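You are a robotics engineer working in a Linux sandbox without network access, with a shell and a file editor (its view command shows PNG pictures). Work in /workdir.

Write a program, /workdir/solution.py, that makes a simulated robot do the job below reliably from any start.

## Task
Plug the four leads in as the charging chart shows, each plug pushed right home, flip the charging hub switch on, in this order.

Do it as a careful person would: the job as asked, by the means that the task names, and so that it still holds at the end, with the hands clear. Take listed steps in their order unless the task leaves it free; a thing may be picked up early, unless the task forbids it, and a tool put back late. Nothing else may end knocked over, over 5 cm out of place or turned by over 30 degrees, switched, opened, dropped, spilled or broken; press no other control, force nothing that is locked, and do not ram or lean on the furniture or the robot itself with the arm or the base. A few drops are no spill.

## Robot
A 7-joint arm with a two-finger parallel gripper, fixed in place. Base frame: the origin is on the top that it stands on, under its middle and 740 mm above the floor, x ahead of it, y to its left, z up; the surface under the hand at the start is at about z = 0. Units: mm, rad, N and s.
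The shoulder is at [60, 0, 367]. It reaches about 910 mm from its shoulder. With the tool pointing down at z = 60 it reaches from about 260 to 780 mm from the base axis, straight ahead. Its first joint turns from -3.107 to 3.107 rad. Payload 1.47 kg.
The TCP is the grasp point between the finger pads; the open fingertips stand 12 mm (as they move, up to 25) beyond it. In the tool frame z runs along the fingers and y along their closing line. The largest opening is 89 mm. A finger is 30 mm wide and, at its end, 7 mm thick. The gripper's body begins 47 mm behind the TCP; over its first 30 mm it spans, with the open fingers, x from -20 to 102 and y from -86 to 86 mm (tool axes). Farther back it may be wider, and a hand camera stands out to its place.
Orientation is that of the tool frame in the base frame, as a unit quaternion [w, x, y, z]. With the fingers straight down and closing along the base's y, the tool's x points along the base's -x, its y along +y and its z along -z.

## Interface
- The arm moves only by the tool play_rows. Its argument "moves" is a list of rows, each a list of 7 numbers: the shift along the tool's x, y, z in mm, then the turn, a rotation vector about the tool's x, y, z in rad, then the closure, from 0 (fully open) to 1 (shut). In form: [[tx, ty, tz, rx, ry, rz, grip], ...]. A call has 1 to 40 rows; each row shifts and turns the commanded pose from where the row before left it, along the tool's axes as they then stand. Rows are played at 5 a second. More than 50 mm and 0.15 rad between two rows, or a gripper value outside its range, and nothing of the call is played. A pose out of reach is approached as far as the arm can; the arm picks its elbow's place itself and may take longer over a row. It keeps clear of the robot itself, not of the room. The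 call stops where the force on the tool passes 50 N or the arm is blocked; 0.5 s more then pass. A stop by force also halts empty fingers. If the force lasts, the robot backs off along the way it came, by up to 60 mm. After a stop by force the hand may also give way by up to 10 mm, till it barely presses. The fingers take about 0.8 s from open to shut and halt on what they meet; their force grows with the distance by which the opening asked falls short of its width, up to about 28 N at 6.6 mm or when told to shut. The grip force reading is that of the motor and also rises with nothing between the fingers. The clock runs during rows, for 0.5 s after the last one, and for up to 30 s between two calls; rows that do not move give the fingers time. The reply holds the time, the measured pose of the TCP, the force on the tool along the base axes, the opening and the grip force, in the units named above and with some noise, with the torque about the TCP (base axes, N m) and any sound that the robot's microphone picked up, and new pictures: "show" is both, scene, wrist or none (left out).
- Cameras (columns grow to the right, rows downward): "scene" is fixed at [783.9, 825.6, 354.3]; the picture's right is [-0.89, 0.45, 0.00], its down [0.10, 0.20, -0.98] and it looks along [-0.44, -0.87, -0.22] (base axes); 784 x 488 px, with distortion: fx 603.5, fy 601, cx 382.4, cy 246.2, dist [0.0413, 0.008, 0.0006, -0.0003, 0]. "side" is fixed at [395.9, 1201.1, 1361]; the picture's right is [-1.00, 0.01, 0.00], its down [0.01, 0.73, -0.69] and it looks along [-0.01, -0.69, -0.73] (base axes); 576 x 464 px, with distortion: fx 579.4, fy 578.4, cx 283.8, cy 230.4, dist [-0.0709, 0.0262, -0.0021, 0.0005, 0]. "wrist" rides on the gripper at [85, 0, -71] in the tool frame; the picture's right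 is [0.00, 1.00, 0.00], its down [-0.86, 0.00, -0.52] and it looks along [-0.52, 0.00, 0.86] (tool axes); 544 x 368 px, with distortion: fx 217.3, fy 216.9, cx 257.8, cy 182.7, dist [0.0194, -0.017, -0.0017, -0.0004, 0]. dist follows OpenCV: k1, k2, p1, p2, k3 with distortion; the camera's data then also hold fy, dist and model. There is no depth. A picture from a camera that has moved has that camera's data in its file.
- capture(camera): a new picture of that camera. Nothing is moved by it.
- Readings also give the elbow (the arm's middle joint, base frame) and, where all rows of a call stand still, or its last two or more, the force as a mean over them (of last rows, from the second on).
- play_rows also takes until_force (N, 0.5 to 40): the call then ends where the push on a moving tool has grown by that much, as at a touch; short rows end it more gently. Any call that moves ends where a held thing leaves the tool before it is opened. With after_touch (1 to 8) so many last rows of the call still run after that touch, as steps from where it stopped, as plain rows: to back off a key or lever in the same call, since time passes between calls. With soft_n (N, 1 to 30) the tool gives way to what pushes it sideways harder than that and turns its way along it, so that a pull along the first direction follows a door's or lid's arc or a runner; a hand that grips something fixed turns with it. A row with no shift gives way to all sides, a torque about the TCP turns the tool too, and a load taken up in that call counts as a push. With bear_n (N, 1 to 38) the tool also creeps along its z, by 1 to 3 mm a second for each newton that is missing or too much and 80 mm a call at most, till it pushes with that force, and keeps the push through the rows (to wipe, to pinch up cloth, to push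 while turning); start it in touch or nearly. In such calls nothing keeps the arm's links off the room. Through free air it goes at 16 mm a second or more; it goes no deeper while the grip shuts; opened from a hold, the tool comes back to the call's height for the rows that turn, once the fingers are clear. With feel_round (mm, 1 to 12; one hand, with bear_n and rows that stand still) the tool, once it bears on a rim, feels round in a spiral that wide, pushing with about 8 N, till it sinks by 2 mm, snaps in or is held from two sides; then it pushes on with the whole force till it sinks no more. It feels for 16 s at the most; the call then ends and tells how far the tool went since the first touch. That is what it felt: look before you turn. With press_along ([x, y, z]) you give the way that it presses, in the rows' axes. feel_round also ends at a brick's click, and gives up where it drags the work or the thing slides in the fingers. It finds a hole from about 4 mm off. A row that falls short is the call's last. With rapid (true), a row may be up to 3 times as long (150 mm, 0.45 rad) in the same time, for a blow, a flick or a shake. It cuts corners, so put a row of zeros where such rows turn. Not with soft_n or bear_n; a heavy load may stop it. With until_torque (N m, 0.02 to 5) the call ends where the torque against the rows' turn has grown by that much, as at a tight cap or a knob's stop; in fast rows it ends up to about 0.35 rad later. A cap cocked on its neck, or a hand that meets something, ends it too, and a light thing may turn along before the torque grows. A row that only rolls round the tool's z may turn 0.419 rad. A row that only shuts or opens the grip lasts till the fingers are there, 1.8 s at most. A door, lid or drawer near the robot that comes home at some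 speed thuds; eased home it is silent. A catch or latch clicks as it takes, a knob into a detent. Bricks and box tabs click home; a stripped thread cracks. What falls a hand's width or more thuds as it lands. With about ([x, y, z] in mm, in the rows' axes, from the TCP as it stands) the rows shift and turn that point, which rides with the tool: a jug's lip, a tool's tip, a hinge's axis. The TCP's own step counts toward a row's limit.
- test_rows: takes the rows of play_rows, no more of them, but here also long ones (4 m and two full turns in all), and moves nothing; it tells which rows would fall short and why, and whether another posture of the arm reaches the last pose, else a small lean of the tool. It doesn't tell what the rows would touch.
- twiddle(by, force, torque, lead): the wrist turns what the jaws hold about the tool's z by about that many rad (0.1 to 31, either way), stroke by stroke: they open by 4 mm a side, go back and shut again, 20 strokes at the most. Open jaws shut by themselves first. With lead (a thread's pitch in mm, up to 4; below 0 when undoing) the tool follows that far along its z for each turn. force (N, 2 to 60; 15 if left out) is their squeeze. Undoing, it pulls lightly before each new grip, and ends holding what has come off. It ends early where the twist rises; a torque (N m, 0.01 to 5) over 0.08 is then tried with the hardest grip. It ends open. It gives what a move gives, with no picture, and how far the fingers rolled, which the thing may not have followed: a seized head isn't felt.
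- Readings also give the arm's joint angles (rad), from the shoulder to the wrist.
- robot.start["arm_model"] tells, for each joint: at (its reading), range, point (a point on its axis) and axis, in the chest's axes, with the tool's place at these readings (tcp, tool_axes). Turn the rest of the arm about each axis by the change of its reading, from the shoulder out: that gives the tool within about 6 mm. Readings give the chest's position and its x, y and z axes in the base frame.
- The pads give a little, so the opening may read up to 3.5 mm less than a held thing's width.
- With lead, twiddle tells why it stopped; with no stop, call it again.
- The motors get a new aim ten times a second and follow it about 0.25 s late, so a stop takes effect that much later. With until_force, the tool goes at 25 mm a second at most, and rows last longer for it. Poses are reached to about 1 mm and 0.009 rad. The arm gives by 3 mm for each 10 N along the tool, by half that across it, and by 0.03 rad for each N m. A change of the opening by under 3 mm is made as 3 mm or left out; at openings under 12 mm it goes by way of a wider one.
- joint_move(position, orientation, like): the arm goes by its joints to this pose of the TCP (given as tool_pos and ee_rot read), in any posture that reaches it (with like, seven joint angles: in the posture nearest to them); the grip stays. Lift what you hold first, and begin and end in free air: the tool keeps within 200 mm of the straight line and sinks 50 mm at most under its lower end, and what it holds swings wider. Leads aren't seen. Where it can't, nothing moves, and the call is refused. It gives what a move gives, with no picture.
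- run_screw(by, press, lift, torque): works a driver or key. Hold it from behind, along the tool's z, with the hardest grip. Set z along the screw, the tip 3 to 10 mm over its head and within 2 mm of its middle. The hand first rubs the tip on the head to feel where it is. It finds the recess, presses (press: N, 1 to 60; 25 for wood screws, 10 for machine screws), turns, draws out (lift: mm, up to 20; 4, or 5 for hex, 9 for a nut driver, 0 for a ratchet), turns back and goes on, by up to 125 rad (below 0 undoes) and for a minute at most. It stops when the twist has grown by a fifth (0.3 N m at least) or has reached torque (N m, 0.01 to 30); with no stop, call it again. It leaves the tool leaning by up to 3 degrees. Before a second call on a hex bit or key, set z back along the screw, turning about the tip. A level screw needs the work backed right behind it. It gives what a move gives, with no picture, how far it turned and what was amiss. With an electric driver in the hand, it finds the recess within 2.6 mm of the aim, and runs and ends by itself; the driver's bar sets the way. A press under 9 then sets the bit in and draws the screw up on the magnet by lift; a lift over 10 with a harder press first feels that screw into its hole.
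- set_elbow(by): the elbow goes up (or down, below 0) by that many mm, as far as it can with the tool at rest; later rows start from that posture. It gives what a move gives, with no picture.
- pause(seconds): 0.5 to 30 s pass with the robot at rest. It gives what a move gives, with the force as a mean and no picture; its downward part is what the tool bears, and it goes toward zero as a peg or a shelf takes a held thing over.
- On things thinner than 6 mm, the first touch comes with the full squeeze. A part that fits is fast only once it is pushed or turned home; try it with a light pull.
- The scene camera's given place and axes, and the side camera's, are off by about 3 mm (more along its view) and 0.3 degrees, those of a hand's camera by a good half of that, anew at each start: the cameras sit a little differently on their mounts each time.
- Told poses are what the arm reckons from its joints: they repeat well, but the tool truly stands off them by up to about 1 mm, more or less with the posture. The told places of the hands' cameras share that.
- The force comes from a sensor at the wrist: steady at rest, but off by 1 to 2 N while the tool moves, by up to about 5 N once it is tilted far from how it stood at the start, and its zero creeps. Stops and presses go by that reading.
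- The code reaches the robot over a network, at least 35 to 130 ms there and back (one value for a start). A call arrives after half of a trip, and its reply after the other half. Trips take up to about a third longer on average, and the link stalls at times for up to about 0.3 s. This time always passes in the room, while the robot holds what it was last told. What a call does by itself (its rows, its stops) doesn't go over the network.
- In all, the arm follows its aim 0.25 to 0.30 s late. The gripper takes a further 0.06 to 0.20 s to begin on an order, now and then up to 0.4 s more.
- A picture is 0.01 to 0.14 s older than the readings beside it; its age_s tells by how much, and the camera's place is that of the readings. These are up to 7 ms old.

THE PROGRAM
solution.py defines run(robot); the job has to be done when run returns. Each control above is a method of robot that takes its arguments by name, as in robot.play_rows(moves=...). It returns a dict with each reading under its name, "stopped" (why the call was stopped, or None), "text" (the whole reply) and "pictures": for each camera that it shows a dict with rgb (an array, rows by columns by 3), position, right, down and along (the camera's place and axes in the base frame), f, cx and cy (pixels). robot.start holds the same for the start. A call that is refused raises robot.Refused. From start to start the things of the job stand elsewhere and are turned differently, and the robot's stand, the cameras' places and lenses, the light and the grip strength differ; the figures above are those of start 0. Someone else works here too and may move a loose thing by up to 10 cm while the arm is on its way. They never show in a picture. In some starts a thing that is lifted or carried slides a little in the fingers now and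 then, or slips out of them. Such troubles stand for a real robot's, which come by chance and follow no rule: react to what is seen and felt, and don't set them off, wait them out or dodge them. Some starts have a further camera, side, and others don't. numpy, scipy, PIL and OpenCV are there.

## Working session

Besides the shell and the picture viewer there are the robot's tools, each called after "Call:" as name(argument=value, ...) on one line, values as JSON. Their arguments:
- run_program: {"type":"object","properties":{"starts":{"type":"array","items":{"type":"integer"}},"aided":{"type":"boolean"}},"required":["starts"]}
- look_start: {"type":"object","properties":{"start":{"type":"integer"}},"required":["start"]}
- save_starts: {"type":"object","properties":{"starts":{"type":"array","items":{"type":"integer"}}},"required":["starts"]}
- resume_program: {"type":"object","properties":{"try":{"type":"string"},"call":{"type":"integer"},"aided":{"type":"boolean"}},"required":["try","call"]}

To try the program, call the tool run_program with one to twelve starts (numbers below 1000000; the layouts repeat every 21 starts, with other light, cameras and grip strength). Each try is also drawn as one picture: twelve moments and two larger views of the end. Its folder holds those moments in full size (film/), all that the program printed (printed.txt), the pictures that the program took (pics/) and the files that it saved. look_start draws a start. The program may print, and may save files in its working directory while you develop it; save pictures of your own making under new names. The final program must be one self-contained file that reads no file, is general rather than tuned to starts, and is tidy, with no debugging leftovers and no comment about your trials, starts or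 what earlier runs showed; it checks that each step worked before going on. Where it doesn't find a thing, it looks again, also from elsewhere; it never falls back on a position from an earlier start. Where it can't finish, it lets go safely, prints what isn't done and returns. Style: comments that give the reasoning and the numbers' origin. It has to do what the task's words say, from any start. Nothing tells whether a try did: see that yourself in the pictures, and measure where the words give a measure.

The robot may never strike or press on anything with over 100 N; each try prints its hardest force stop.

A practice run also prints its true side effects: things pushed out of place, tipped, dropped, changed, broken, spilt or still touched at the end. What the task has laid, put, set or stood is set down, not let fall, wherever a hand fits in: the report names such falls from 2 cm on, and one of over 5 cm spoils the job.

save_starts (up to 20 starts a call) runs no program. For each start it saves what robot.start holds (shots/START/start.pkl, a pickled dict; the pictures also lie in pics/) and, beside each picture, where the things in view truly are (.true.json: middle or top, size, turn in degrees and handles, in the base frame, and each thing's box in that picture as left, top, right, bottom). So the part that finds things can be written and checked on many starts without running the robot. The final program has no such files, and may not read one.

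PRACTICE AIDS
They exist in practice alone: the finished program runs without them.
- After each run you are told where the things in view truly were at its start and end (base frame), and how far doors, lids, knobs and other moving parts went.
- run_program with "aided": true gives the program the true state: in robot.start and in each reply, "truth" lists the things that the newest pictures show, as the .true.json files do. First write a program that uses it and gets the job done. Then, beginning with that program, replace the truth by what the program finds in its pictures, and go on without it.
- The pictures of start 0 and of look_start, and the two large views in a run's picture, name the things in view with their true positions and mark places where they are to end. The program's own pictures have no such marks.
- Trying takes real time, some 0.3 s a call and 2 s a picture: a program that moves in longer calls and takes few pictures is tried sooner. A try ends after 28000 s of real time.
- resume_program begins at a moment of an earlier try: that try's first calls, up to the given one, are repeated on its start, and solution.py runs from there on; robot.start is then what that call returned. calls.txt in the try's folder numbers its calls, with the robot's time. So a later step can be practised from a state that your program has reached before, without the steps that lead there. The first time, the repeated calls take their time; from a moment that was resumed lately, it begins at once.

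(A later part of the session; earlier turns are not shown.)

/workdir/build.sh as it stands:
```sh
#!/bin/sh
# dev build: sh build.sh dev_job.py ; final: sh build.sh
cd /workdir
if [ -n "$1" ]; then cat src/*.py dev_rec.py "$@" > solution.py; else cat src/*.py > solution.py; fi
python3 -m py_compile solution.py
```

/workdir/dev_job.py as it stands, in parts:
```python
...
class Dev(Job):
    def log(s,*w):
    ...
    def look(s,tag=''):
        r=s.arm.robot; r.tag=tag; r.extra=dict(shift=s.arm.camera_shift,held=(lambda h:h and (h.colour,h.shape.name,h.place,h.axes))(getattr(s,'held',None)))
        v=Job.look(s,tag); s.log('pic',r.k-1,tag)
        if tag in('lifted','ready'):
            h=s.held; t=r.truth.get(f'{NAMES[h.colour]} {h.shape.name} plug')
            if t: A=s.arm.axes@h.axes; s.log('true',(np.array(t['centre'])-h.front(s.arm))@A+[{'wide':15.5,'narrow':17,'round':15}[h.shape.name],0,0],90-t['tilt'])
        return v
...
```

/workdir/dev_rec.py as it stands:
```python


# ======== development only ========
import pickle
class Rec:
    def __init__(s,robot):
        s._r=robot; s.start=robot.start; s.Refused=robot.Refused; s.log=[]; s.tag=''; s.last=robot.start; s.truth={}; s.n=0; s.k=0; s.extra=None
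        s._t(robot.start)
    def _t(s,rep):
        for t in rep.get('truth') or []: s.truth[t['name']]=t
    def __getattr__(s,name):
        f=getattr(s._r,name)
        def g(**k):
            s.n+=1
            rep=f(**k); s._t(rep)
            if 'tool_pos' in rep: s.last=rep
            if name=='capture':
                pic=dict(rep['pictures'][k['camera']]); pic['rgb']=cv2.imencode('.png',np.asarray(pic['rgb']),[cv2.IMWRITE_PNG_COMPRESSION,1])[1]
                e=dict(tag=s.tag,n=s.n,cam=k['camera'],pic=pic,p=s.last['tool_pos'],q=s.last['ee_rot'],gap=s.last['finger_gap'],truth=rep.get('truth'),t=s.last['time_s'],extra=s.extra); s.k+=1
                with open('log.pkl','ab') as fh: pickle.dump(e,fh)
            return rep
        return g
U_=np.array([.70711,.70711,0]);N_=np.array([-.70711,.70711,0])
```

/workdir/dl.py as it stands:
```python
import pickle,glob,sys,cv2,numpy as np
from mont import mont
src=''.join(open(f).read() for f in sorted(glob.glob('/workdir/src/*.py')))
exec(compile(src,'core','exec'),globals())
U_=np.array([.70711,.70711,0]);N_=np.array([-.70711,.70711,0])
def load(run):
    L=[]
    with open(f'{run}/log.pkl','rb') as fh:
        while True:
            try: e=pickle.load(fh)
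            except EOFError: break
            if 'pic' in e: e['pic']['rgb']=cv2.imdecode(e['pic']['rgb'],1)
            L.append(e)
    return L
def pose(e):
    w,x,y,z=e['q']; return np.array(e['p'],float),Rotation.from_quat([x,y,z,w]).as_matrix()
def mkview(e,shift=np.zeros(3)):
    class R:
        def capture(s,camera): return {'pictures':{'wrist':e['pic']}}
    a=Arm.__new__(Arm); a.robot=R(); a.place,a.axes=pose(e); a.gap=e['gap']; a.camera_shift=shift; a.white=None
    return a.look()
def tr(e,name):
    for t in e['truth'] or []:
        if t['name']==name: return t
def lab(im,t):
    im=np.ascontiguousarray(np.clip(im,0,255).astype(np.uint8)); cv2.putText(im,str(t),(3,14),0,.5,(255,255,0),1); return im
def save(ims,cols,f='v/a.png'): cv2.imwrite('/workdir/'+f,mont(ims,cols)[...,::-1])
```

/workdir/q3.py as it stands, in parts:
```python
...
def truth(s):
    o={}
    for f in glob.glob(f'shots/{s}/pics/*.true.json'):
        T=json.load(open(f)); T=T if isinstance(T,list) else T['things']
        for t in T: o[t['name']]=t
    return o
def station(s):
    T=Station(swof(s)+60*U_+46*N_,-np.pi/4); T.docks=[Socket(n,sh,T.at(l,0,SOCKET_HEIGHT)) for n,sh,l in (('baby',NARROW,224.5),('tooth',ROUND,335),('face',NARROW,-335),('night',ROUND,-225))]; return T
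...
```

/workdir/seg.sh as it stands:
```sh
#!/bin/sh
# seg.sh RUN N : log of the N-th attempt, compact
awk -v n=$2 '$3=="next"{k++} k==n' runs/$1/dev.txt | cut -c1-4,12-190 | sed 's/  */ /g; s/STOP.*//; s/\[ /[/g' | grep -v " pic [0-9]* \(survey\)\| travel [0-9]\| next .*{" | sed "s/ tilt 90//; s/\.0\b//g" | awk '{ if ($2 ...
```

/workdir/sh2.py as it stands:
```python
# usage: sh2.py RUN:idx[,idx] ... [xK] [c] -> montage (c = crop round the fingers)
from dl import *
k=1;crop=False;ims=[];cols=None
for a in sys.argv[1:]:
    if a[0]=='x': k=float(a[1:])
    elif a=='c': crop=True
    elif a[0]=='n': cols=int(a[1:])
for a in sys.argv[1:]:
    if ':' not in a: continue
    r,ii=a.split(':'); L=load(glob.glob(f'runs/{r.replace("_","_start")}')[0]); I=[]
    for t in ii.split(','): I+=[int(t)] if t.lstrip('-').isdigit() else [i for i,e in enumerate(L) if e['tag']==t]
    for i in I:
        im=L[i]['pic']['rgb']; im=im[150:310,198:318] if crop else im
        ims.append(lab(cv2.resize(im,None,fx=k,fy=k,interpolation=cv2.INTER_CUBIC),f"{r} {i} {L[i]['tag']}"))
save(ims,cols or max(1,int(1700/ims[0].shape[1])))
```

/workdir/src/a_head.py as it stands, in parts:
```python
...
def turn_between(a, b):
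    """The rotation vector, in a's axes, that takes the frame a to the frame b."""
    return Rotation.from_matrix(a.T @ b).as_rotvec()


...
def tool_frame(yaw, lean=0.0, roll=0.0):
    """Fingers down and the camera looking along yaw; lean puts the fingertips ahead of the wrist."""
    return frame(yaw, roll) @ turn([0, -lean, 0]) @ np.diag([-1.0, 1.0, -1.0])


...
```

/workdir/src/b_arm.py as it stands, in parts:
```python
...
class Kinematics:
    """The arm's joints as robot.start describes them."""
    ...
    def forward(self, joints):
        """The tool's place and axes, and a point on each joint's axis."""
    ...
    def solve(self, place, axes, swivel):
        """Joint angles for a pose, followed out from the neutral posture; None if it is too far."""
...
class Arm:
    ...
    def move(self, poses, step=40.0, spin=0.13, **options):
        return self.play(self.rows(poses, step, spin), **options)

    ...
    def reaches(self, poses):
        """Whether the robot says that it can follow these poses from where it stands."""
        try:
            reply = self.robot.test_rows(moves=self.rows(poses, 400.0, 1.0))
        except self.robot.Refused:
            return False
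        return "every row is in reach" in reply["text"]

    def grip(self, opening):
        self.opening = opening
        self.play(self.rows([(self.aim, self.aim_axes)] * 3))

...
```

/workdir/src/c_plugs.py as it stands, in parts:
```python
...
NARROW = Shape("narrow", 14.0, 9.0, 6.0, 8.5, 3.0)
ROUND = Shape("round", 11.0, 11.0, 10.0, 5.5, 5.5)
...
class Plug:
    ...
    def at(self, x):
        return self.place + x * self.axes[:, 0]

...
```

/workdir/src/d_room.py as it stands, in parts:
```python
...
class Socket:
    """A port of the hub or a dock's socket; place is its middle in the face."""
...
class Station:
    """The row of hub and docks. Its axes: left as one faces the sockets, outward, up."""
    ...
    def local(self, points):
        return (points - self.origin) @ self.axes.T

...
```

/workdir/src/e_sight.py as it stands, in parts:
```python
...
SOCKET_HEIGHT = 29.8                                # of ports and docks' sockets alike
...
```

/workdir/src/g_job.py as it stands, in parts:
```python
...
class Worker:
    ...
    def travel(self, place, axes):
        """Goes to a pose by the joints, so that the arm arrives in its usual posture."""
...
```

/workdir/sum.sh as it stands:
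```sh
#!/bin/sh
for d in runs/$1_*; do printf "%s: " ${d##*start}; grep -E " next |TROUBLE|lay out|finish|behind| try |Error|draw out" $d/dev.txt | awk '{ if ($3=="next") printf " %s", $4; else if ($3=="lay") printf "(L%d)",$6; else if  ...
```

Call:
run_program(starts=[1,5,7,19], aided=true)

```text
start 1: the program ran to its end; ended at 628 s after 423 calls; force stops 0; side effects: none; picture: runs/012_start1/film.png
truly, at the start (base frame, mm): teal lead middle [715.0, 208.0, 2.0]; teal wide plug middle [594.0, 178.0, 5.0], turned 102.0 degrees; teal round plug middle [603.0, 135.0, 6.0], turned 102.0 degrees; orange lead middle [298.0, 31.0, 2.0]; orange wide plug middle [375.0, 136.0, 5.0], turned -46.0 degrees; orange narrow plug middle [405.0, 103.0, 5.0], turned -46.0 degrees; purple lead middle [618.0, 318.0, 2.0]; purple wide plug middle [520.0, 232.0, 5.0], turned 141.0 degrees; purple round plug middle [553.0, 204.0, 6.0], turned 141.0 degrees; red lead middle [384.0, -110.0, 2.0]; red wide plug middle [455.0, -1.0, 5.0], turned -43.0 degrees; red narrow plug middle [486.0, -32.0, 5.0], turned -43.0 degrees; charging hub switch middle [557.0, -76.0, 56.0], turned to -0.0 degrees (shut 0.0, open 20.0); brush head box middle [355.0, -581.0, 55.0], turned -147.0 degrees; charging chart middle [725.0, -148.0, 133.0], turned -135.0 degrees
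truly, at the end (base frame, mm): teal lead middle [610.0, 203.0, 16.0]; teal wide plug middle [571.0, 25.0, 30.0], turned -139.0 degrees; teal round plug middle [792.0, 246.0, 30.0], turned -132.0 degrees; orange lead middle [608.0, 126.0, 11.0]; orange wide plug middle [599.0, 52.0, 30.0], turned -135.0 degrees; orange narrow plug middle [714.0, 170.0, 30.0], turned -134.0 degrees; purple lead middle [390.0, -105.0, 13.0]; purple wide plug middle [514.0, -33.0, 30.0], turned -135.0 degrees; purple round plug middle [397.0, -149.0, 29.0], turned -135.0 degrees; red lead middle [364.0, -46.0, 13.0]; red wide plug middle [542.0, -4.0, 30.0], turned -134.0 degrees; red narrow plug middle [318.0, -225.0, 29.0], turned -138.0 degrees; charging hub switch middle [557.0, -76.0, 56.0], turned to 0.5 degrees (shut 0.0, open 20.0); charging chart middle [725.0, -148.0, 133.0], turned -135.0 degrees
truly, parts that move: charging hub switch turns from 0 (shut) to 20 (open) degrees: -0 at the start, -0 to 2.7 on the way, 0.5 at the end
True [] 6

start 5: the program ran to its end; ended at 490 s after 382 calls; force stops 0; side effects: red lead is still touched; picture: runs/012_start5/film.png
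truly, at the start (base frame, mm): teal lead middle [535.0, 504.0, 2.0]; teal wide plug middle [489.0, 385.0, 5.0], turned 165.0 degrees; teal round plug middle [530.0, 372.0, 6.0], turned 169.0 degrees; orange lead middle [335.0, 253.0, 7.0]; orange wide plug middle [449.0, 320.0, 5.0], turned -82.0 degrees; orange narrow plug middle [454.0, 276.0, 5.0], turned -82.0 degrees; purple lead middle [457.0, 522.0, 2.0]; purple wide plug middle [366.0, 429.0, 5.0], turned 135.0 degrees; purple round plug middle [396.0, 410.0, 6.0], turned 148.0 degrees; red lead middle [277.0, 182.0, 2.0]; red wide plug middle [357.0, 285.0, 5.0], turned -47.0 degrees; red narrow plug middle [386.0, 252.0, 5.0], turned -47.0 degrees; charging hub switch middle [487.0, 136.0, 56.0], turned to -0.0 degrees (shut 0.0, open 20.0); charging chart middle [723.0, 130.0, 133.0], turned -136.0 degrees
truly, at the end (base frame, mm): teal lead middle [551.0, 422.0, 12.0]; teal wide plug middle [500.0, 237.0, 30.0], turned -139.0 degrees; teal round plug middle [722.0, 458.0, 30.0], turned -134.0 degrees; orange lead middle [510.0, 398.0, 17.0]; orange wide plug middle [528.0, 264.0, 30.0], turned -135.0 degrees; orange narrow plug middle [643.0, 382.0, 29.0], turned -134.0 degrees; purple lead middle [395.0, 185.0, 12.0]; purple wide plug middle [443.0, 179.0, 29.0], turned -135.0 degrees; purple round plug middle [326.0, 62.0, 30.0], turned -134.0 degrees; red lead middle [174.0, 82.0, 5.0]; red wide plug middle [261.0, 198.0, 5.0], turned -46.0 degrees; red narrow plug middle [248.0, -9.0, 28.0], turned -145.0 degrees; charging hub switch middle [487.0, 136.0, 56.0], turned to -0.0 degrees (shut 0.0, open 20.0)
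truly, parts that move: charging hub switch turns from 0 (shut) to 20 (open) degrees: -0 at the start, -0 to -0 on the way, -0 at the end
CRASH

start 7: the program ran to its end; ended at 828 s after 641 calls; force stops 0; side effects: none; picture: runs/012_start7/film.png
truly, at the start (base frame, mm): teal lead middle [752.0, 239.0, 2.0]; teal wide plug middle [643.0, 174.0, 5.0], turned 126.0 degrees; teal round plug middle [669.0, 138.0, 6.0], turned 126.0 degrees; orange lead middle [272.0, 46.0, 2.0]; orange wide plug middle [359.0, 143.0, 5.0], turned -52.0 degrees; orange narrow plug middle [385.0, 108.0, 5.0], turned -52.0 degrees; purple lead middle [620.0, 239.0, 2.0]; purple wide plug middle [493.0, 207.0, 5.0], turned 114.0 degrees; purple round plug middle [511.0, 167.0, 6.0], turned 114.0 degrees; red lead middle [316.0, -93.0, 2.0]; red wide plug middle [428.0, -25.0, 5.0], turned -68.0 degrees; red narrow plug middle [443.0, -66.0, 5.0], turned -68.0 degrees; charging hub switch middle [557.0, -76.0, 56.0], turned to -0.0 degrees (shut 0.0, open 20.0)
truly, at the end (base frame, mm): teal lead middle [610.0, 199.0, 12.0]; teal wide plug middle [569.0, 25.0, 29.0], turned -136.0 degrees; teal round plug middle [793.0, 246.0, 30.0], turned -134.0 degrees; orange lead middle [625.0, 137.0, 12.0]; orange wide plug middle [599.0, 52.0, 30.0], turned -135.0 degrees; orange narrow plug middle [714.0, 170.0, 30.0], turned -137.0 degrees; purple lead middle [465.0, -28.0, 11.0]; purple wide plug middle [513.0, -32.0, 29.0], turned -134.0 degrees; purple round plug middle [397.0, -150.0, 30.0], turned -135.0 degrees; red lead middle [364.0, -47.0, 14.0]; red wide plug middle [542.0, -4.0, 29.0], turned -135.0 degrees; red narrow plug middle [319.0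, -226.0, 30.0], turned -136.0 degrees; charging hub switch middle [557.0, -76.0, 56.0], turned to 20.0 degrees (shut 0.0, open 20.0); charging chart middle [738.0, -157.0, 133.0], turned -133.0 degrees
truly, parts that move: charging hub switch turns from 0 (shut) to 20 (open) degrees: -0 at the start, -0 to 20 on the way, 20 at the end
True [] 7

start 19: the program ran to its end; ended at 717 s after 489 calls; force stops 0; side effects: none; picture: runs/012_start19/film.png
truly, at the start (base frame, mm): teal lead middle [672.0, 309.0, 2.0]; teal wide plug middle [560.0, 241.0, 5.0], turned 131.0 degrees; teal round plug middle [589.0, 208.0, 6.0], turned 131.0 degrees; orange lead middle [394.0, 52.0, 2.0]; orange wide plug middle [420.0, 180.0, 5.0], turned -21.0 degrees; orange narrow plug middle [460.0, 163.0, 5.0], turned -21.0 degrees; purple lead middle [366.0, 384.0, 2.0]; purple wide plug middle [310.0, 266.0, 5.0], turned 164.0 degrees; purple round plug middle [352.0, 254.0, 6.0], turned 164.0 degrees; red lead middle [273.0, -70.0, 2.0]; red wide plug middle [287.0, 60.0, 5.0], turned -16.0 degrees; red narrow plug middle [329.0, 47.0, 5.0], turned -16.0 degrees; charging hub switch middle [487.0, -6.0, 56.0], turned to -0.0 degrees (shut 0.0, open 20.0); charging chart middle [663.0, -104.0, 133.0], turned -136.0 degrees
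truly, at the end (base frame, mm): teal lead middle [545.0, 273.0, 12.0]; teal wide plug middle [499.0, 95.0, 30.0], turned -135.0 degrees; teal round plug middle [722.0, 317.0, 30.0], turned -134.0 degrees; orange lead middle [583.0, 223.0, 10.0]; orange wide plug middle [528.0, 123.0, 30.0], turned -135.0 degrees; orange narrow plug middle [644.0, 241.0, 30.0], turned -136.0 degrees; purple lead middle [392.0, 46.0, 12.0]; purple wide plug middle [443.0, 38.0, 30.0], turned -135.0 degrees; purple round plug middle [327.0, -79.0, 30.0], turned -135.0 degrees; red lead middle [315.0, 0.0, 17.0]; red wide plug middle [471.0, 66.0, 29.0], turned -135.0 degrees; red narrow plug middle [248.0, -155.0, 29.0], turned -137.0 degrees; charging hub switch middle [486.0, -5.0, 56.0], turned to 20.0 degrees (shut 0.0, open 20.0); charging chart middle [663.0, -104.0, 133.0], turned -136.0 degrees
truly, parts that move: charging hub switch turns from 0 (shut) to 20 (open) degrees: -0 at the start, -0 to 20 on the way, 20 at the end
True [] 8
```

```bash
cd /workdir && sh sum.sh 012; for s in 1 7; do grep -E " switch | check " runs/012_start$s/dev.txt | cut -c12-100 | tr '\n' ';'; echo; done; tail -32 runs/012_start5/dev.txt | grep -v "^    \|travel" | cut -c1-170; grep -h -A2 " true " runs/012_start*/dev.txt | awk '$3=="true"{printf "%s %s %s %s /",$4,$5,$6,$7} $3=="slide"{printf "%s %s; ",$4,$5}' | tr ';' '\n' | awk '{gsub(/[\[\]\/]/,""); if ($4>2||$4<-2||$3>2||$3<-2||$6<-5||$6>3||$5<-5||$5>3) print}' | tr '\n' ';'
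```

```text
1:  face(L4) tooth.+ port2.+ face.+ port3(L17) port3.+ baby.+ port1.+ port4.+ night(L11)[nger landed on somethi] night(L11) night(L4)(d) night.+ | True [] 6   628.0
19:  tooth(L11) face(L14) baby.+ port1.+ face.B+ port3[of reach] port3[of reach] port3[of reach] port3(L17) night.+ port4.+ port3.+ tooth(L4) tooth.+ port2(L17)(d) port2.+ | True [] 8   716.8
5:  tooth.+ port2.B+ baby(d).+ port1(L4)(d) port1.+ night.B+ port4.+ face(L4) face.B-[l variable 'view' wher] | CRASH 
7:  face(L14) tooth(L11) night.+ port4.B+ baby........+ port1.+ port3(L4)(d) face.+ port3.B-B+ tooth(L11)(d) tooth[plug has slipped] tooth(L11) tooth.+ port2(L4)(d) port2.B-B+ | True [] 7   827.4
 check port1 -1.54 0.49 0.15; check port2 -0.19 -0.03 0.04; check port3 -0.83 -0.43 0.04; check port4 -4.72 0.29 0.19; check baby 0.87 -0.46 0.04; check tooth -0.13 -0.2 0.02; check face 0.07 -0.06 0.02; check night -1.25 -0.04 0.1; switch [0.5 1.4 -0.32] [-1.0 -0.3 -1.1] ; switch [0.8 0.9 -0.02] [-1.4 0.3 1.1] heard: click;
 check port3 4.39 -0.06 0.05; check port3 3.87 -0.47 0.04; check port3 4.35 -0.85 0.07; check port2 1.76 -0.16 0.08; check port1 0.33 -0.1 0.09; check port2 1.49 0.04 0.09; check port3 0.88 -0.46 0.06; check port4 -0.19 -1.23 0.22; check baby 2.28 -0.62 0.03; check tooth 0.55 -0.05 0.02; check face 2.12 -0.72 0.02; check night 0.43 -0.37 0.01; switch [0.39 -0.51 -1.02] [0.0 -0.2 -0.3] heard: click;
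 369  478.8 refused [178.5 41.1 729.7] [-1.83 0.4 2.93 0.98 -0.34 2.71 -1.54] [2.46 0.65 -2.79 1.98 -2.99 -1.64 0.42]
 373  483.8 refused [192.4 55.8 733.4] [-1.83 0.4 2.92 0.97 -0.35 2.64 -1.54] [2.42 0.65 -2.77 1.97 -2.98 -1.64 0.4]
 375  483.8 refused [189.1 52.5 735.7] [-1.7 0.34 2.84 0.88 -0.38 2.74 -1.52] [2.42 0.65 -2.77 1.97 -2.98 -1.64 0.4]
 377  483.8 refused [204.9 71.8 742.7] [-1.78 0.37 2.91 0.92 -0.36 2.59 -1.53] [2.42 0.65 -2.77 1.97 -2.98 -1.64 0.4]
 379  483.8 refused [201.3 68.2 743.4] [-1.65 0.31 2.82 0.82 -0.4 2.69 -1.52] [2.42 0.65 -2.77 1.97 -2.98 -1.64 0.4]
 381  483.8 refused [197.9 64.8 745.7] [-1.42 0.23 2.64 0.69 -0.45 2.81 -1.53] [2.42 0.65 -2.77 1.97 -2.98 -1.64 0.4]
 382  483.8 Traceback (most recent call last):
  File "solution.py", line 1557, in run
  File "solution.py", line 1468, in plug_all
  File "solution.py", line 1426, in check
UnboundLocalError: cannot access local variable 'view' where it is not associated with a value

 -1.57 -0.22 -1.66 0 -3.0 -6.0; 0.78 0.52 -0.11 -4 -1.0 -6.0; 0.52 -0.04 1.25 4 1.0 4.0; 0.03 0.22 1.65 4 1.0 6.0; ;
```

```bash
cd /workdir && awk '$3=="next"{k++} k==9' runs/012_start5/dev.txt | grep -v "^ \{2,\}[A-Za-z~]" | head -62 | cut -c1-4,12-150 | sed 's/  */ /g' | tail -50 | awk '$2!="push"||NR%3==0'; grep -c "" runs/012_start5/calls.txt
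```

```text
 326 true [-0.34 0.47 0.05] 0
 326 slide [-1.0 -1.0] 14.0
 327 route -74.14 0.0 0
 329 pic 47 ready
 329 true [-0.8 0.32 -0.0] 0
 329 slide [-3.0 -3.0] 14.0
 329 seen [0.5 0.0 -1.25]
 331 try 0 0 30.77
 332 push 31.8 [0.49 1.06 -1.6] 14.0 
 335 push 28.3 [-2.1 9.0 13.2] 14.0 
 338 push 24.9 [2.3 11.7 -8.4] 14.0 
 341 push 24.1 [-0.5 21.4 2.4] 14.0 
 350 pic 48 behind
 352 push 49.7 [0.71 3.25 0.5] 14.0 
 355 push 49.0 [0.6 12.2 0.1] 14.0 
 358 push 46.1 [0.2 17.3 -0.1] 14.0 
 361 finish face False
 364 travel 0 0
 365 travel 110 0
 366 travel 110 0
 366 travel 0 0
 367 travel 110 0
 368 travel 110 4
 369 refused [178.5 41.1 729.7] [-1.83 0.4 2.93 0.98 -0.34 2.71 -1.54] [2.46 0.65 -2.79 1.98 -2.99 -1.64 0.42]
 370 travel 0 0
 371 travel 110 0
 372 travel 110 0
 372 travel 0 3
 373 refused [192.4 55.8 733.4] [-1.83 0.4 2.92 0.97 -0.35 2.64 -1.54] [2.42 0.65 -2.77 1.97 -2.98 -1.64 0.4]
 374 travel 0 3
 375 refused [189.1 52.5 735.7] [-1.7 0.34 2.84 0.88 -0.38 2.74 -1.52] [2.42 0.65 -2.77 1.97 -2.98 -1.64 0.4]
 376 travel 0 3
 377 refused [204.9 71.8 742.7] [-1.78 0.37 2.91 0.92 -0.36 2.59 -1.53] [2.42 0.65 -2.77 1.97 -2.98 -1.64 0.4]
 378 travel 0 3
 379 refused [201.3 68.2 743.4] [-1.65 0.31 2.82 0.82 -0.4 2.69 -1.52] [2.42 0.65 -2.77 1.97 -2.98 -1.64 0.4]
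 380 travel 0 3
 381 refused [197.9 64.8 745.7] [-1.42 0.23 2.64 0.69 -0.45 2.81 -1.53] [2.42 0.65 -2.77 1.97 -2.98 -1.64 0.4]
 382 Traceback (most recent call last):
375
```

View /workdir/runs/012_start5/film.png

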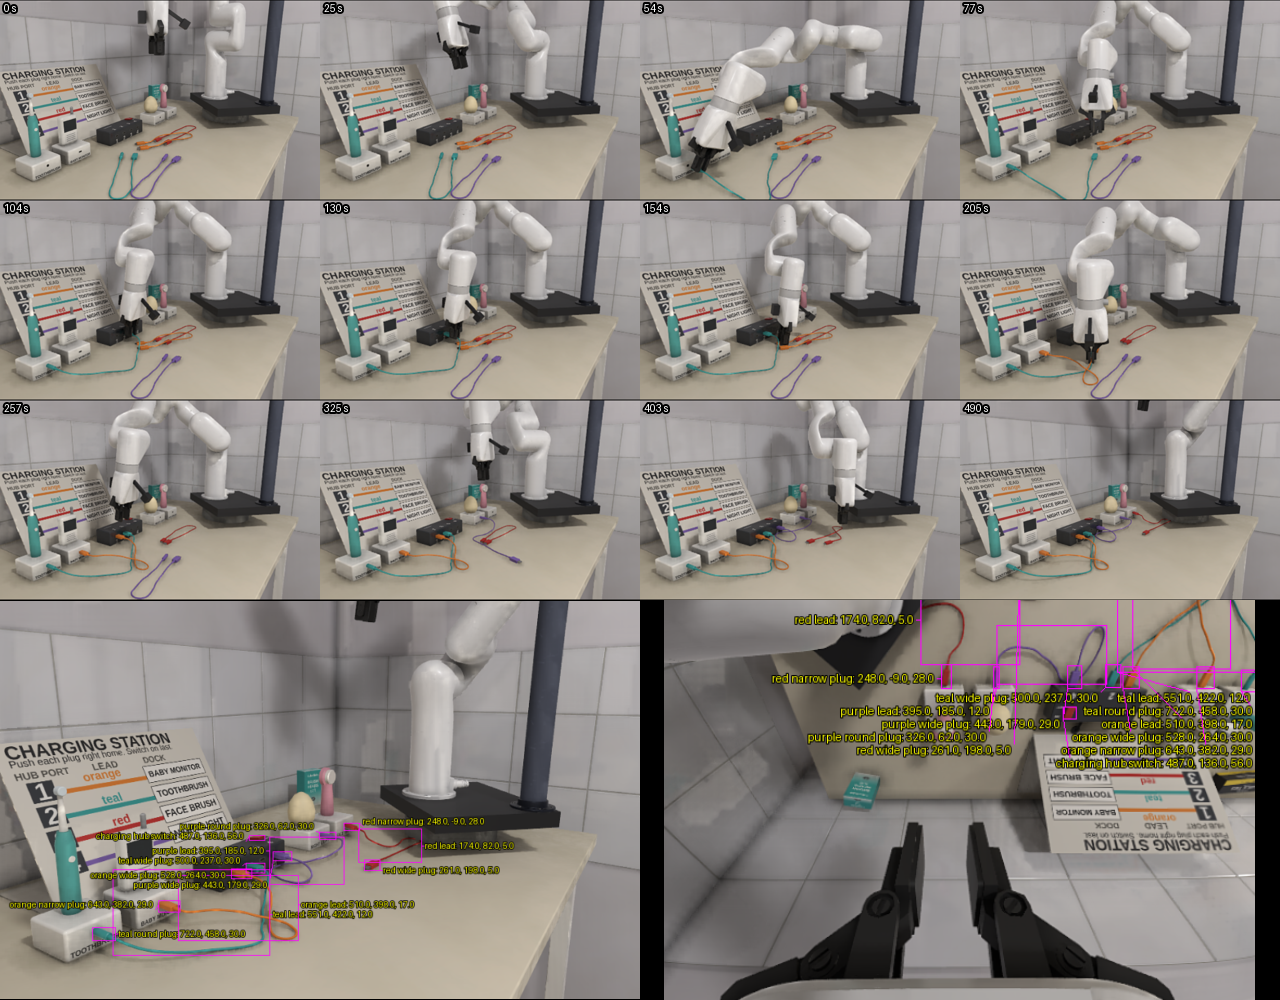

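```bash
cd /workdir && cat > q5.py <<'E'
from q3 import *
np.set_printoptions(precision=2)
rng=np.random.default_rng(0)
for s,lean in ((5,.15),(5,.05),(20,.15)):
    T=station(s); K=Kinematics(pickle.load(open(f'shots/{s}/start.pkl','rb'))); print(s,lean)
    ax=tool_frame(T.yaw,lean); p=T.at(-335,31,30)-18*ax[:,2]
    for sw in (-1.2,-.8,-.4,0,.4,.7,1.05,1.4,1.8):
        j=K.solve(p,ax,sw)
        if j is not None: print('  ',sw,j,K.forward(j)[2][3].round(),T.local(K.forward(j)[2][3]).round(),T.local(K.forward(j)[2][5]).round())
E
python3 q5.py; cat > x2.py <<'E'

def run(robot):
    r=Rec(robot); j=Dev(r); a=j.arm; j.look('x'); sw=np.array(r.truth['charging hub switch']['centre'],float); sw[2]=0; T=j.station=Station(sw+60*U_+46*N_,-np.pi/4)
    T.docks=[Socket(n,sh,T.at(l,0,SOCKET_HEIGHT)) for n,sh,l in (('baby',NARROW,224.5),('tooth',ROUND,335),('face',NARROW,-335),('night',ROUND,-225))]
    a.grip(14)
    for lean in (.15,.05):
        j.travel(T.at(-100,110,80),tool_frame(T.yaw+1.3,lean)); ax=tool_frame(T.yaw,lean); P=lambda o,u=30:(T.at(-335,o,u)-18*ax[:,2],ax)
        j.log('lean',lean,a.reaches([P(45,55),P(40),P(25)]),a.joints)
        for o,u in ((45,55),(40,30),(36,30),(32,30),(45,30),(45,60)):
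            ok=a.move([P(o,u)],until_force=4.5) if u>50 or o==40 else a.move([P(o,u)]); j.log(o,u,ok,T.axes@(a.place-P(o,u)[0]),turn_between(ax,a.axes),' '.join('%.2f'%x for x in a.joints),a.force)
        a.move([(T.at(-100,110,80),tool_frame(T.yaw+1.3,lean))]); j.log('back',' '.join('%.2f'%x for x in a.joints))
E
sh build.sh dev_job.py x2.py
```

```text
5 0.15
   -1.2 [-0.84 -1.1   2.1   3.1   2.09  0.93 -3.16] [-88. 234. 477.] [-398.  430.  477.] [-334.  146.  281.]
   -0.8 [-1.1  -0.79  2.1   3.05  2.06  0.6  -3.38] [ -3. 222. 555.] [-345.  361.  555.] [-317.  144.  281.]
   -0.4 [-1.54 -0.48  2.28  2.97  2.2   0.26 -3.77] [ 95. 167. 611.] [-316.  253.  611.] [-290.  131.  283.]
   0 [-3.32 -0.21  3.14  2.91 -2.4   0.13 -0.13] [169. -20. 643.] [-395.   68.  643.] [-345.   -4.  303.]
   0.4 [-1.54  0.42  1.09  3.03 -2.09  0.47 -0.77] [ 111. -140.  625.] [-521.   25.  625.] [-388.   17.  300.]
   0.7 [-1.81  0.68  1.2   3.07 -2.06  0.73 -0.97] [  61. -204.  584.] [-602.   15.  584.] [-398.   28.  298.]
   1.05 [-2.    0.97  1.18  3.11 -2.11  1.01 -1.16] [  -1. -250.  516.] [-678.   26.  516.] [-405.   40.  296.]
   1.4 [-2.16  1.24  1.09  3.14 -2.2   1.28 -1.33] [ -60. -263.  439.] [-729.   59.  439.] [-409.   52.  295.]
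   1.8 [-2.35  1.5   0.91  3.18 -2.38  1.53 -1.53] [-118. -238.  356.] [-753.  118.  356.] [-411.   68.  292.]
5 0.05
   -1.2 [-1.   -1.12  2.    3.07  1.97  1.04 -3.29] [-48. 256. 475.] [-354.  417.  475.] [-324.  119.  291.]
   -0.8 [-1.21 -0.78  2.    3.04  1.92  0.7  -3.44] [ 26. 224. 560.] [-324.  342.  560.] [-313.  117.  291.]
   -0.4 [-1.58 -0.45  2.19  2.99  1.94  0.34 -3.65] [104. 154. 618.] [-318.  238.  618.] [-298.  110.  291.]
   0 [-3.06 -0.21  3.14  3.21  0.12 -0.31 -2.39] [173.  10. 642.] [-372.   87.  642.] [-387.  100.  292.]
   0.4 [-1.57  0.43  1.03  3.   -1.92  0.4  -1.01] [ 105. -148.  622.] [-531.   24.  622.] [-399.    4.  297.]
   0.7 [-1.85  0.69  1.17  3.03 -1.91  0.67 -1.16] [  52. -207.  581.] [-611.   19.  581.] [-405.   14.  296.]
   1.05 [-2.03  0.99  1.19  3.07 -1.96  0.98 -1.3 ] [ -10. -251.  511.] [-685.   32.  511.] [-408.   24.  296.]
   1.4 [-2.19  1.28  1.14  3.09 -2.05  1.27 -1.43] [ -68. -262.  429.] [-734.   65.  429.] [-410.   34.  295.]
   1.8 [-2.37  1.58  0.99  3.13 -2.2   1.57 -1.6 ] [-120. -235.  335.] [-752.  121.  335.] [-411.   46.  294.]
20 0.15
   -1.2 [-1.33 -1.11  2.07  3.08  2.13  0.95 -3.66] [ 38. 277. 474.] [-227.  421.  474.] [-297.  136.  282.]
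   -0.8 [-1.57 -0.79  2.06  3.03  2.11  0.63 -3.9 ] [106. 226. 555.] [-215.  337.  555.] [-283.  125.  284.]
   -0.4 [-2.   -0.47  2.24  2.95  2.24  0.29 -4.29] [164. 131. 613.] [-242.  229.  613.] [-266.  101.  287.]
   0 [-6.81  0.24  6.28  2.84 -2.68  0.09 -0.2 ] [164. -60. 639.] [-376.   94.  639.] [-350.   -3.  303.]
   0.4 [-1.89  0.44  1.02  2.98 -2.16  0.42 -1.13] [  55. -155.  621.] [-521.  104.  621.] [-404.   39.  297.]
   0.7 [-2.19  0.69  1.15  3.03 -2.11  0.67 -1.37] [ -19. -193.  579.] [-600.  129.  579.] [-410.   56.  294.]
   1.05 [-2.4   0.99  1.15  3.08 -2.13  0.95 -1.58] [ -96. -209.  511.] [-666.  172.  511.] [-411.   71.  292.]
   1.4 [-2.57  1.26  1.08  3.11 -2.21  1.22 -1.76] [-156. -194.  433.] [-698.  225.  433.] [-410.   85.  290.]
   1.8 [-2.77  1.53  0.91  3.15 -2.37  1.47 -1.97] [-199. -146.  348.] [-694.  290.  348.] [-405.   99.  287.]
```

Call:
run_program(starts=[5,20], aided=true)

```text
start 5: the program ran to its end; ended at 49 s after 21 calls; force stops 0; side effects: none; picture: runs/013_start5/film.png
truly, at the start (base frame, mm): teal lead middle [535.0, 504.0, 2.0]; teal wide plug middle [489.0, 385.0, 5.0], turned 165.0 degrees; teal round plug middle [530.0, 372.0, 6.0], turned 169.0 degrees; orange lead middle [335.0, 253.0, 7.0]; orange wide plug middle [449.0, 320.0, 5.0], turned -82.0 degrees; orange narrow plug middle [454.0, 276.0, 5.0], turned -82.0 degrees; purple lead middle [457.0, 522.0, 2.0]; purple wide plug middle [366.0, 429.0, 5.0], turned 135.0 degrees; purple round plug middle [396.0, 410.0, 6.0], turned 148.0 degrees; red lead middle [277.0, 182.0, 2.0]; red wide plug middle [357.0, 285.0, 5.0], turned -47.0 degrees; red narrow plug middle [386.0, 252.0, 5.0], turned -47.0 degrees; charging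 hub switch middle [487.0, 136.0, 56.0], turned to -0.0 degrees (shut 0.0, open 20.0); charging chart middle [723.0, 130.0, 133.0], turned -136.0 degrees
truly, at the end (base frame, mm): teal lead middle [535.0, 504.0, 2.0]; teal wide plug middle [489.0, 385.0, 5.0], turned 165.0 degrees; teal round plug middle [530.0, 372.0, 6.0], turned 169.0 degrees; orange lead middle [335.0, 253.0, 7.0]; orange wide plug middle [449.0, 320.0, 5.0], turned -82.0 degrees; orange narrow plug middle [454.0, 276.0, 5.0], turned -82.0 degrees; purple lead middle [457.0, 522.0, 2.0]; purple wide plug middle [366.0, 429.0, 5.0], turned 135.0 degrees; purple round plug middle [396.0, 410.0, 6.0], turned 148.0 degrees; red lead middle [277.0, 182.0, 2.0]; red wide plug middle [357.0, 285.0, 5.0], turned -47.0 degrees; red narrow plug middle [386.0, 252.0, 5.0], turned -47.0 degrees; charging hub switch middle [487.0, 136.0, 56.0], turned to -0.0 degrees (shut 0.0, open 20.0); charging chart middle [723.0, 130.0, 133.0], turned -136.0 degrees
truly, parts that move: charging hub switch turns from 0 (shut) to 20 (open) degrees: -0 at the start, -0 to -0 on the way, -0 at the end

start 20: the program ran to its end; ended at 43 s after 21 calls; force stops 0; side effects: none; picture: runs/013_start20/film.png
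truly, at the start (base frame, mm): teal lead middle [550.0, 387.0, 2.0]; teal wide plug middle [506.0, 265.0, 5.0], turned 170.0 degrees; teal round plug middle [549.0, 257.0, 6.0], turned 170.0 degrees; orange lead middle [191.0, 167.0, 3.0]; orange wide plug middle [261.0, 276.0, 5.0], turned -42.0 degrees; orange narrow plug middle [292.0, 246.0, 5.0], turned -46.0 degrees; purple lead middle [420.0, 406.0, 2.0]; purple wide plug middle [322.0, 321.0, 5.0], turned 141.0 degrees; purple round plug middle [356.0, 293.0, 6.0], turned 141.0 degrees; red lead middle [255.0, 136.0, 3.0]; red wide plug middle [380.0, 178.0, 5.0], turned -75.0 degrees; red narrow plug middle [382.0, 134.0, 5.0], turned -82.0 degrees; charging hub switch middle [487.0, 65.0, 56.0], turned to -0.0 degrees (shut 0.0, open 20.0); charging chart middle [660.0, -23.0, 133.0], turned -135.0 degrees
truly, at the end (base frame, mm): teal lead middle [550.0, 387.0, 2.0]; teal wide plug middle [506.0, 265.0, 5.0], turned 170.0 degrees; teal round plug middle [549.0, 257.0, 6.0], turned 170.0 degrees; orange lead middle [191.0, 167.0, 3.0]; orange wide plug middle [261.0, 276.0, 5.0], turned -42.0 degrees; orange narrow plug middle [292.0, 246.0, 5.0], turned -46.0 degrees; purple lead middle [420.0, 406.0, 2.0]; purple wide plug middle [322.0, 321.0, 5.0], turned 141.0 degrees; purple round plug middle [356.0, 293.0, 6.0], turned 141.0 degrees; red lead middle [255.0, 136.0, 3.0]; red wide plug middle [380.0, 178.0, 5.0], turned -75.0 degrees; red narrow plug middle [382.0, 134.0, 5.0], turned -82.0 degrees; charging hub switch middle [487.0, 65.0, 56.0], turned to -0.0 degrees (shut 0.0, open 20.0); charging chart middle [660.0, -23.0, 133.0], turned -135.0 degrees
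truly, parts that move: charging hub switch turns from 0 (shut) to 20 (open) degrees: -0 at the start, -0 to -0 on the way, -0 at the end
```

```bash
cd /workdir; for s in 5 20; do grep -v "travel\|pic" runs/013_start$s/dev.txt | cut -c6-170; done
```

```text
   6.6 lean 0.15 True [-0.74 0.72 1.16 2.59 -1.52 0.62 -1.94]
  17.6 45 55 True [-0.06 0.92 -0.7] [-0.0 -0.0 0.0] -0.68 0.00 0.43 3.05 -2.06 0.09 -0.54 [0.0 0.0 0.0]
  19.2 40 30 True [-0.35 0.41 0.2] [-0.0 -0.0 0.0] -0.69 0.20 0.46 2.97 -2.27 0.22 -0.33 [0.2 0.1 0.2]
  20.0 36 30 True [-0.06 0.3 -0.1] [-0.0 -0.0 0.0] -0.69 0.21 0.44 2.96 -2.27 0.21 -0.34 [-0.1 0.1 0.2]
  20.9 32 30 True [-0.21 0.63 -0.2] [-0.0 -0.0 0.0] -0.69 0.21 0.43 2.95 -2.27 0.21 -0.36 [0.2 0.2 -0.1]
  21.7 45 30 True [-0.7 0.14 -0.4] [-0.0 -0.0 0.0] -0.68 0.20 0.47 2.98 -2.27 0.23 -0.30 [0.0 0.2 0.2]
  23.5 45 60 True [0.36 0.07 -0.8] [0.0 0.01 0.0] -0.67 -0.05 0.40 3.08 -1.91 0.06 -0.72 [0.1 0.2 0.0]
  26.5 back -0.37 0.41 0.81 2.62 -1.27 0.29 -2.04
  27.8 lean 0.05 True [-0.7 0.74 1.17 2.55 -1.33 0.68 -2.08]
  38.8 45 55 True [-1.2 -0.68 0.32] [-0.0 0.0 -0.01] -0.91 0.00 0.50 3.10 -1.65 0.02 -1.12 [0.0 0.0 0.0]
  40.4 40 30 True [-0.7 -0.14 0.02] [-0.0 0.0 0.0] -0.89 0.25 0.49 2.95 -2.09 0.15 -0.67 [0.1 0.2 0.2]
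  41.3 36 30 True [-0.84 0.19 -0.08] [-0.0 0.0 0.0] -0.88 0.25 0.48 2.95 -2.08 0.15 -0.69 [-0.1 0.1 0.0]
  42.1 32 30 True [-0.56 0.23 -0.08] [-0.0 0.0 0.0] -0.88 0.25 0.46 2.94 -2.06 0.14 -0.72 [-0.1 0.0 0.0]
  42.9 45 30 True [0.15 -0.33 -0.18] [0.0 -0.0 0.0] -0.88 0.25 0.51 2.96 -2.10 0.16 -0.64 [0.2 0.1 0.0]
  45.6 45 60 True [0.22 0.02 0.42] [0.0 -0.0 0.0] 0.76 0.16 -0.93 2.88 -2.47 -0.16 -0.04 [0.0 -0.2 -0.1]
  48.5 back 1.02 0.57 -0.50 2.15 -2.58 -0.50 -0.42
   8.6 lean 0.15 False [-1.05 0.7 1.21 2.71 -1.59 0.58 -2.09]
  17.8 45 55 False [37.9 9.9 1.2] [-0.04 0.0 -0.21] -1.27 0.08 0.77 2.98 -2.19 0.07 -0.89 [0.2 -0.1 -0.2]
  18.6 40 30 False [38.0 15.1 26.1] [-0.04 0.0 -0.21] -1.27 0.08 0.77 2.98 -2.18 0.07 -0.89 [-0.1 0.0 -0.2]
  19.4 36 30 False [38.0 19.0 26.2] [-0.04 0.0 -0.21] -1.27 0.08 0.77 2.98 -2.18 0.07 -0.89 [0.2 0.0 -0.2]
  20.1 32 30 False [38.0 23.0 26.2] [-0.04 0.0 -0.21] -1.27 0.08 0.77 2.98 -2.18 0.07 -0.89 [0.0 0.2 -0.2]
  20.9 45 30 False [38.0 10.0 26.2] [-0.04 0.0 -0.21] -1.27 0.08 0.77 2.98 -2.18 0.07 -0.89 [0.0 -0.1 -0.3]
  21.7 45 60 False [38.0 10.0 -3.8] [-0.04 0.0 -0.21] -1.27 0.08 0.77 2.98 -2.18 0.07 -0.89 [0.1 -0.1 -0.3]
  24.3 back -0.73 0.39 0.92 2.72 -1.41 0.26 -2.14
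  25.5 lean 0.05 False [-1.01 0.71 1.23 2.67 -1.39 0.65 -2.23]
  36.0 45 55 False [11.0 4.1 0.3] [-0.01 0.0 -0.06] -1.13 0.04 0.38 3.06 -1.65 0.01 -1.51 [-0.1 0.1 -0.1]
  36.8 40 30 False [11.5 9.5 25.1] [-0.01 0.0 -0.06] -1.12 0.04 0.38 3.06 -1.65 0.01 -1.51 [0.1 0.1 0.1]
  37.5 36 30 False [11.5 13.5 25.1] [-0.01 0.0 -0.06] -1.12 0.04 0.38 3.06 -1.65 0.01 -1.51 [0.0 0.2 0.1]
  38.4 32 30 True [0.5 -0.69 0.62] [-0.0 -0.0 -0.0] -1.18 0.26 0.40 2.90 -2.06 0.11 -1.09 [-0.1 0.0 -0.1]
  39.2 45 30 False [-0.1 -7.0 0.4] [0.0 -0.0 -0.0] -1.19 0.26 0.41 2.91 -2.09 0.12 -1.06 [0.1 -0.1 -0.2]
  40.0 45 60 False [-0.1 -7.3 -27.7] [0.0 -0.0 -0.0] -1.18 0.24 0.41 2.92 -2.07 0.11 -1.07 [0.0 0.0 -0.2]
  42.6 back -0.72 0.39 0.97 2.70 -1.08 0.35 -2.40
```

```bash
cd /workdir && sh seg.sh 012_start5 9 | cut -c300-1100; sh seg.sh 012_start7 9 | cut -c300-1500; sh seg.sh 012_start7 5 | cut -c300-2100; python3 sh2.py 012_5:47,48,49 012_7:behind c x2 n7
```

```text
| route -74.14 0 0 #47 | true [-0.8 0.32 -0] 0 | slide [-3 -3] 14 | seen [0.5 0 -1.25] | try 0 0 30.77 31.8[0.49,1.06,-1.6] 31[0.2,0.9,-13] 29.1[0.7,3.5,-11] 28.3[-2.1,9,13.2] 27[-1.1,7.8,0.8] 25.4[3.7,8.2,-12.9] 24.9[2.3,11.7,-8.4] 24.7[-0.9,16.8,9.6] 24.5[-0.1,18.7,5.4] 24.1[-0.5,21.4,2.4] #48 49.7[0.71,0,-0.3] 49.7[0.71,3.25,0.5] 49.5[-0.1,6.6,0.6] 49.2[1.8,10.3,0.4] 49[0.6,12.2,0.1] 48.9[0.4,14.6,-0.3] 47.3[0.8,16,-0.2] 46.1[0.2,17.3,-0.1] 39.9[1.6,12.9,-0.2] | finish face False | refused [178.5 41.1 729.7] [-1.83 0.4 2.93 0.98 -0.34 2.71 -1.54] [2.46 0.65 -2.79 1.98 -2.99 -1.64 0.42] | refused [192.4 55.8 733.4] [-1.83 0.4 2.92 0.97 -0.35 2.64 -1.54] [2.42 0.65 -2.77 1.97 -2.98 -1.64 0.4] | refused [189.1 52.5 735.7] [-1.7 0.34 2.84 0.88 -0.38 2.74 -1.52] [2.42 0.65 -2.77 1.97 -2.98 -1
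1] 16.8 | route -60.28 0 0 #44 | true [0.29 0.68 0.06] 0 | slide [-2 -4] 17.2 | seen [0.25 -0 -1.5] | try 0 0 33.28 33.1[1.2,-0.78,-0.6] 33.1[0.28,2.4,0.6] 32.9[-2,7.1,2.7] 32.8[-2,9.1,3.2] 30.9[-0.8,9.9,1.3] 30.7[-1.7,12.6,0.6] 28.4[-0.6,13.1,0.1] 27.9[-1.3,16,1.3] 27.8[-1.2,19.4,2.5] #45 53[0.28,-0.71,0.1] 52.9[-0.56,3.11,0.4] 52.6[-0.6,5,0.7] 52.3[-1.1,7.9,0.2] 52.1[-0.5,11.4,-0.1] 51.8[-1.1,13.9,-0.6] 51.3[-1.9,16.8,-0.3] 51.2[-0.1,19,-1] 51[-1.8,23.1,0.4] 50.8[-2,24.5,-0.5] 50.4[-1,28,0.4] 50.2[-2,31.1,0.6] 50[-1.6,34.6,1] 49.8[-2.3,37.1,0.5] 49.7[-0.3,39.1,0.3] 49.6[-0.9,42.1,1.2] | finish port3 False #46 | check port3 4.39 -0.06 0.05 #47 | check port3 3.87 -0.47 0.04 #48 | check port3 4.35 -0.85 0.07 #49 51.4[0.21,0.78,0.3] 51.3[-0.35,3.32,-0.4] 51.1[-1.1,6.4,1.1] 50.9[-0.8,9.7,0.4] 50.8[-1.8,12.7,0.9] 50.6[-1,16.1,0.3] 50.5[-1.8,19,1.1] 50.1[-1.1,22.1,1.2] 49.9[-1.7,24.9,0.8] 49.7[-0.3,27.5,1] 49.6[-0.7,30.1,0.2] 49.6[-2,33.3,3] 49.5[-1.1,36.4,1.9] 47.7[-2.7,37.1,2.4]heard:snap | finish port3 True 
de [-2 -2] 14 | route -84.27 0 0 #26 | true [1.35 0.11 -0.98] 0 | slide [-2 -2] 14 | seen [0.25 -0 -1.75] | try 0 0 29.93 32.5[0.42,-0.57,1.4] 32.5[0.21,1.48,2.6] 31.7[-0.64,3.75,2.2] 31.6[-2.2,6.4,2] 31.5[-2.3,9.4,2.7] 31.1[-0.1,9.8,0.9] 30.9[-1.5,12.8,1.7] | try 0 2.2 29.97 32.1[1.77,-0.5,-0.3] 32[-0.85,2.97,1.1] 31.1[-1.1,4.5,0.3] 31[-2.3,7,0.9] 30.9[-2.4,10,1.6] 30.8[-0.8,11.3,1.2] | try 0 -2.2 30.07 32[0.35,0.49,0.1] 31.9[0,3.39,0.8] 31.9[-1.3,5.9,1.7] 31.8[-2.2,8.4,1.5] 31.6[-2.5,11.2,2] | try -2.5 0 30.07 32[-0.14,0.71,-0.4] 31.9[-0.78,3.18,-0.4] 31.9[-0.4,6.1,0.7] 31.8[-1.2,8.8,0.6] 31.7[-3.2,11.9,2] | try 2.5 0 30.04 32[-0.14,0.71,0.1] 31.7[-1.55,3.11,0.2] 31.6[-1.8,6.4,1.2] 31.6[-1.6,8.7,0.5] 31.4[-0.5,10.1,0.2] 31.3[-1.8,12.9,1.1] | try 0 4.4 30.02 32[-0.07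,0.78,0] 31.6[-0.78,3.75,0.1] 31.5[-1.6,6.5,1.4] 31.4[-1.1,8.4,0.4] 31.6[-2.9,11.5,1.8] | try 0 -4.4 30.04 31.7[0.07,0.64,0] 31.6[-0.21,3.32,0.9] 31.6[0.3,5.7,0.1] 31.5[-1.8,8.3,1.2] 31.3[-2.4,11.5,1.8] | try -2.5 2.5 30.09 31.1[2.26,-1.13,0.4] 31.1[1.13,2.26,0.8] 30.6[-2.1,6.2,2.6] 30.4[-0.6,7.6,1.2] 29.9[-1.4,9.8,1.3] 29.3[-1.8,10.8,2] 28.7[0,12.7,0.6] 27.9[-1.2,15.3,1.5] 27.7[-2.1,17.7,1.2] 25.3[-0.1,17.4,0]heard:snap | finish baby True Traceback (most recent call last):
  File "/workdir/sh2.py", line 13, in <module>
    im=L[i]['pic']['rgb']; im=im[150:310,198:318] if crop else im
       ~^^^
IndexError: list index out of range
```

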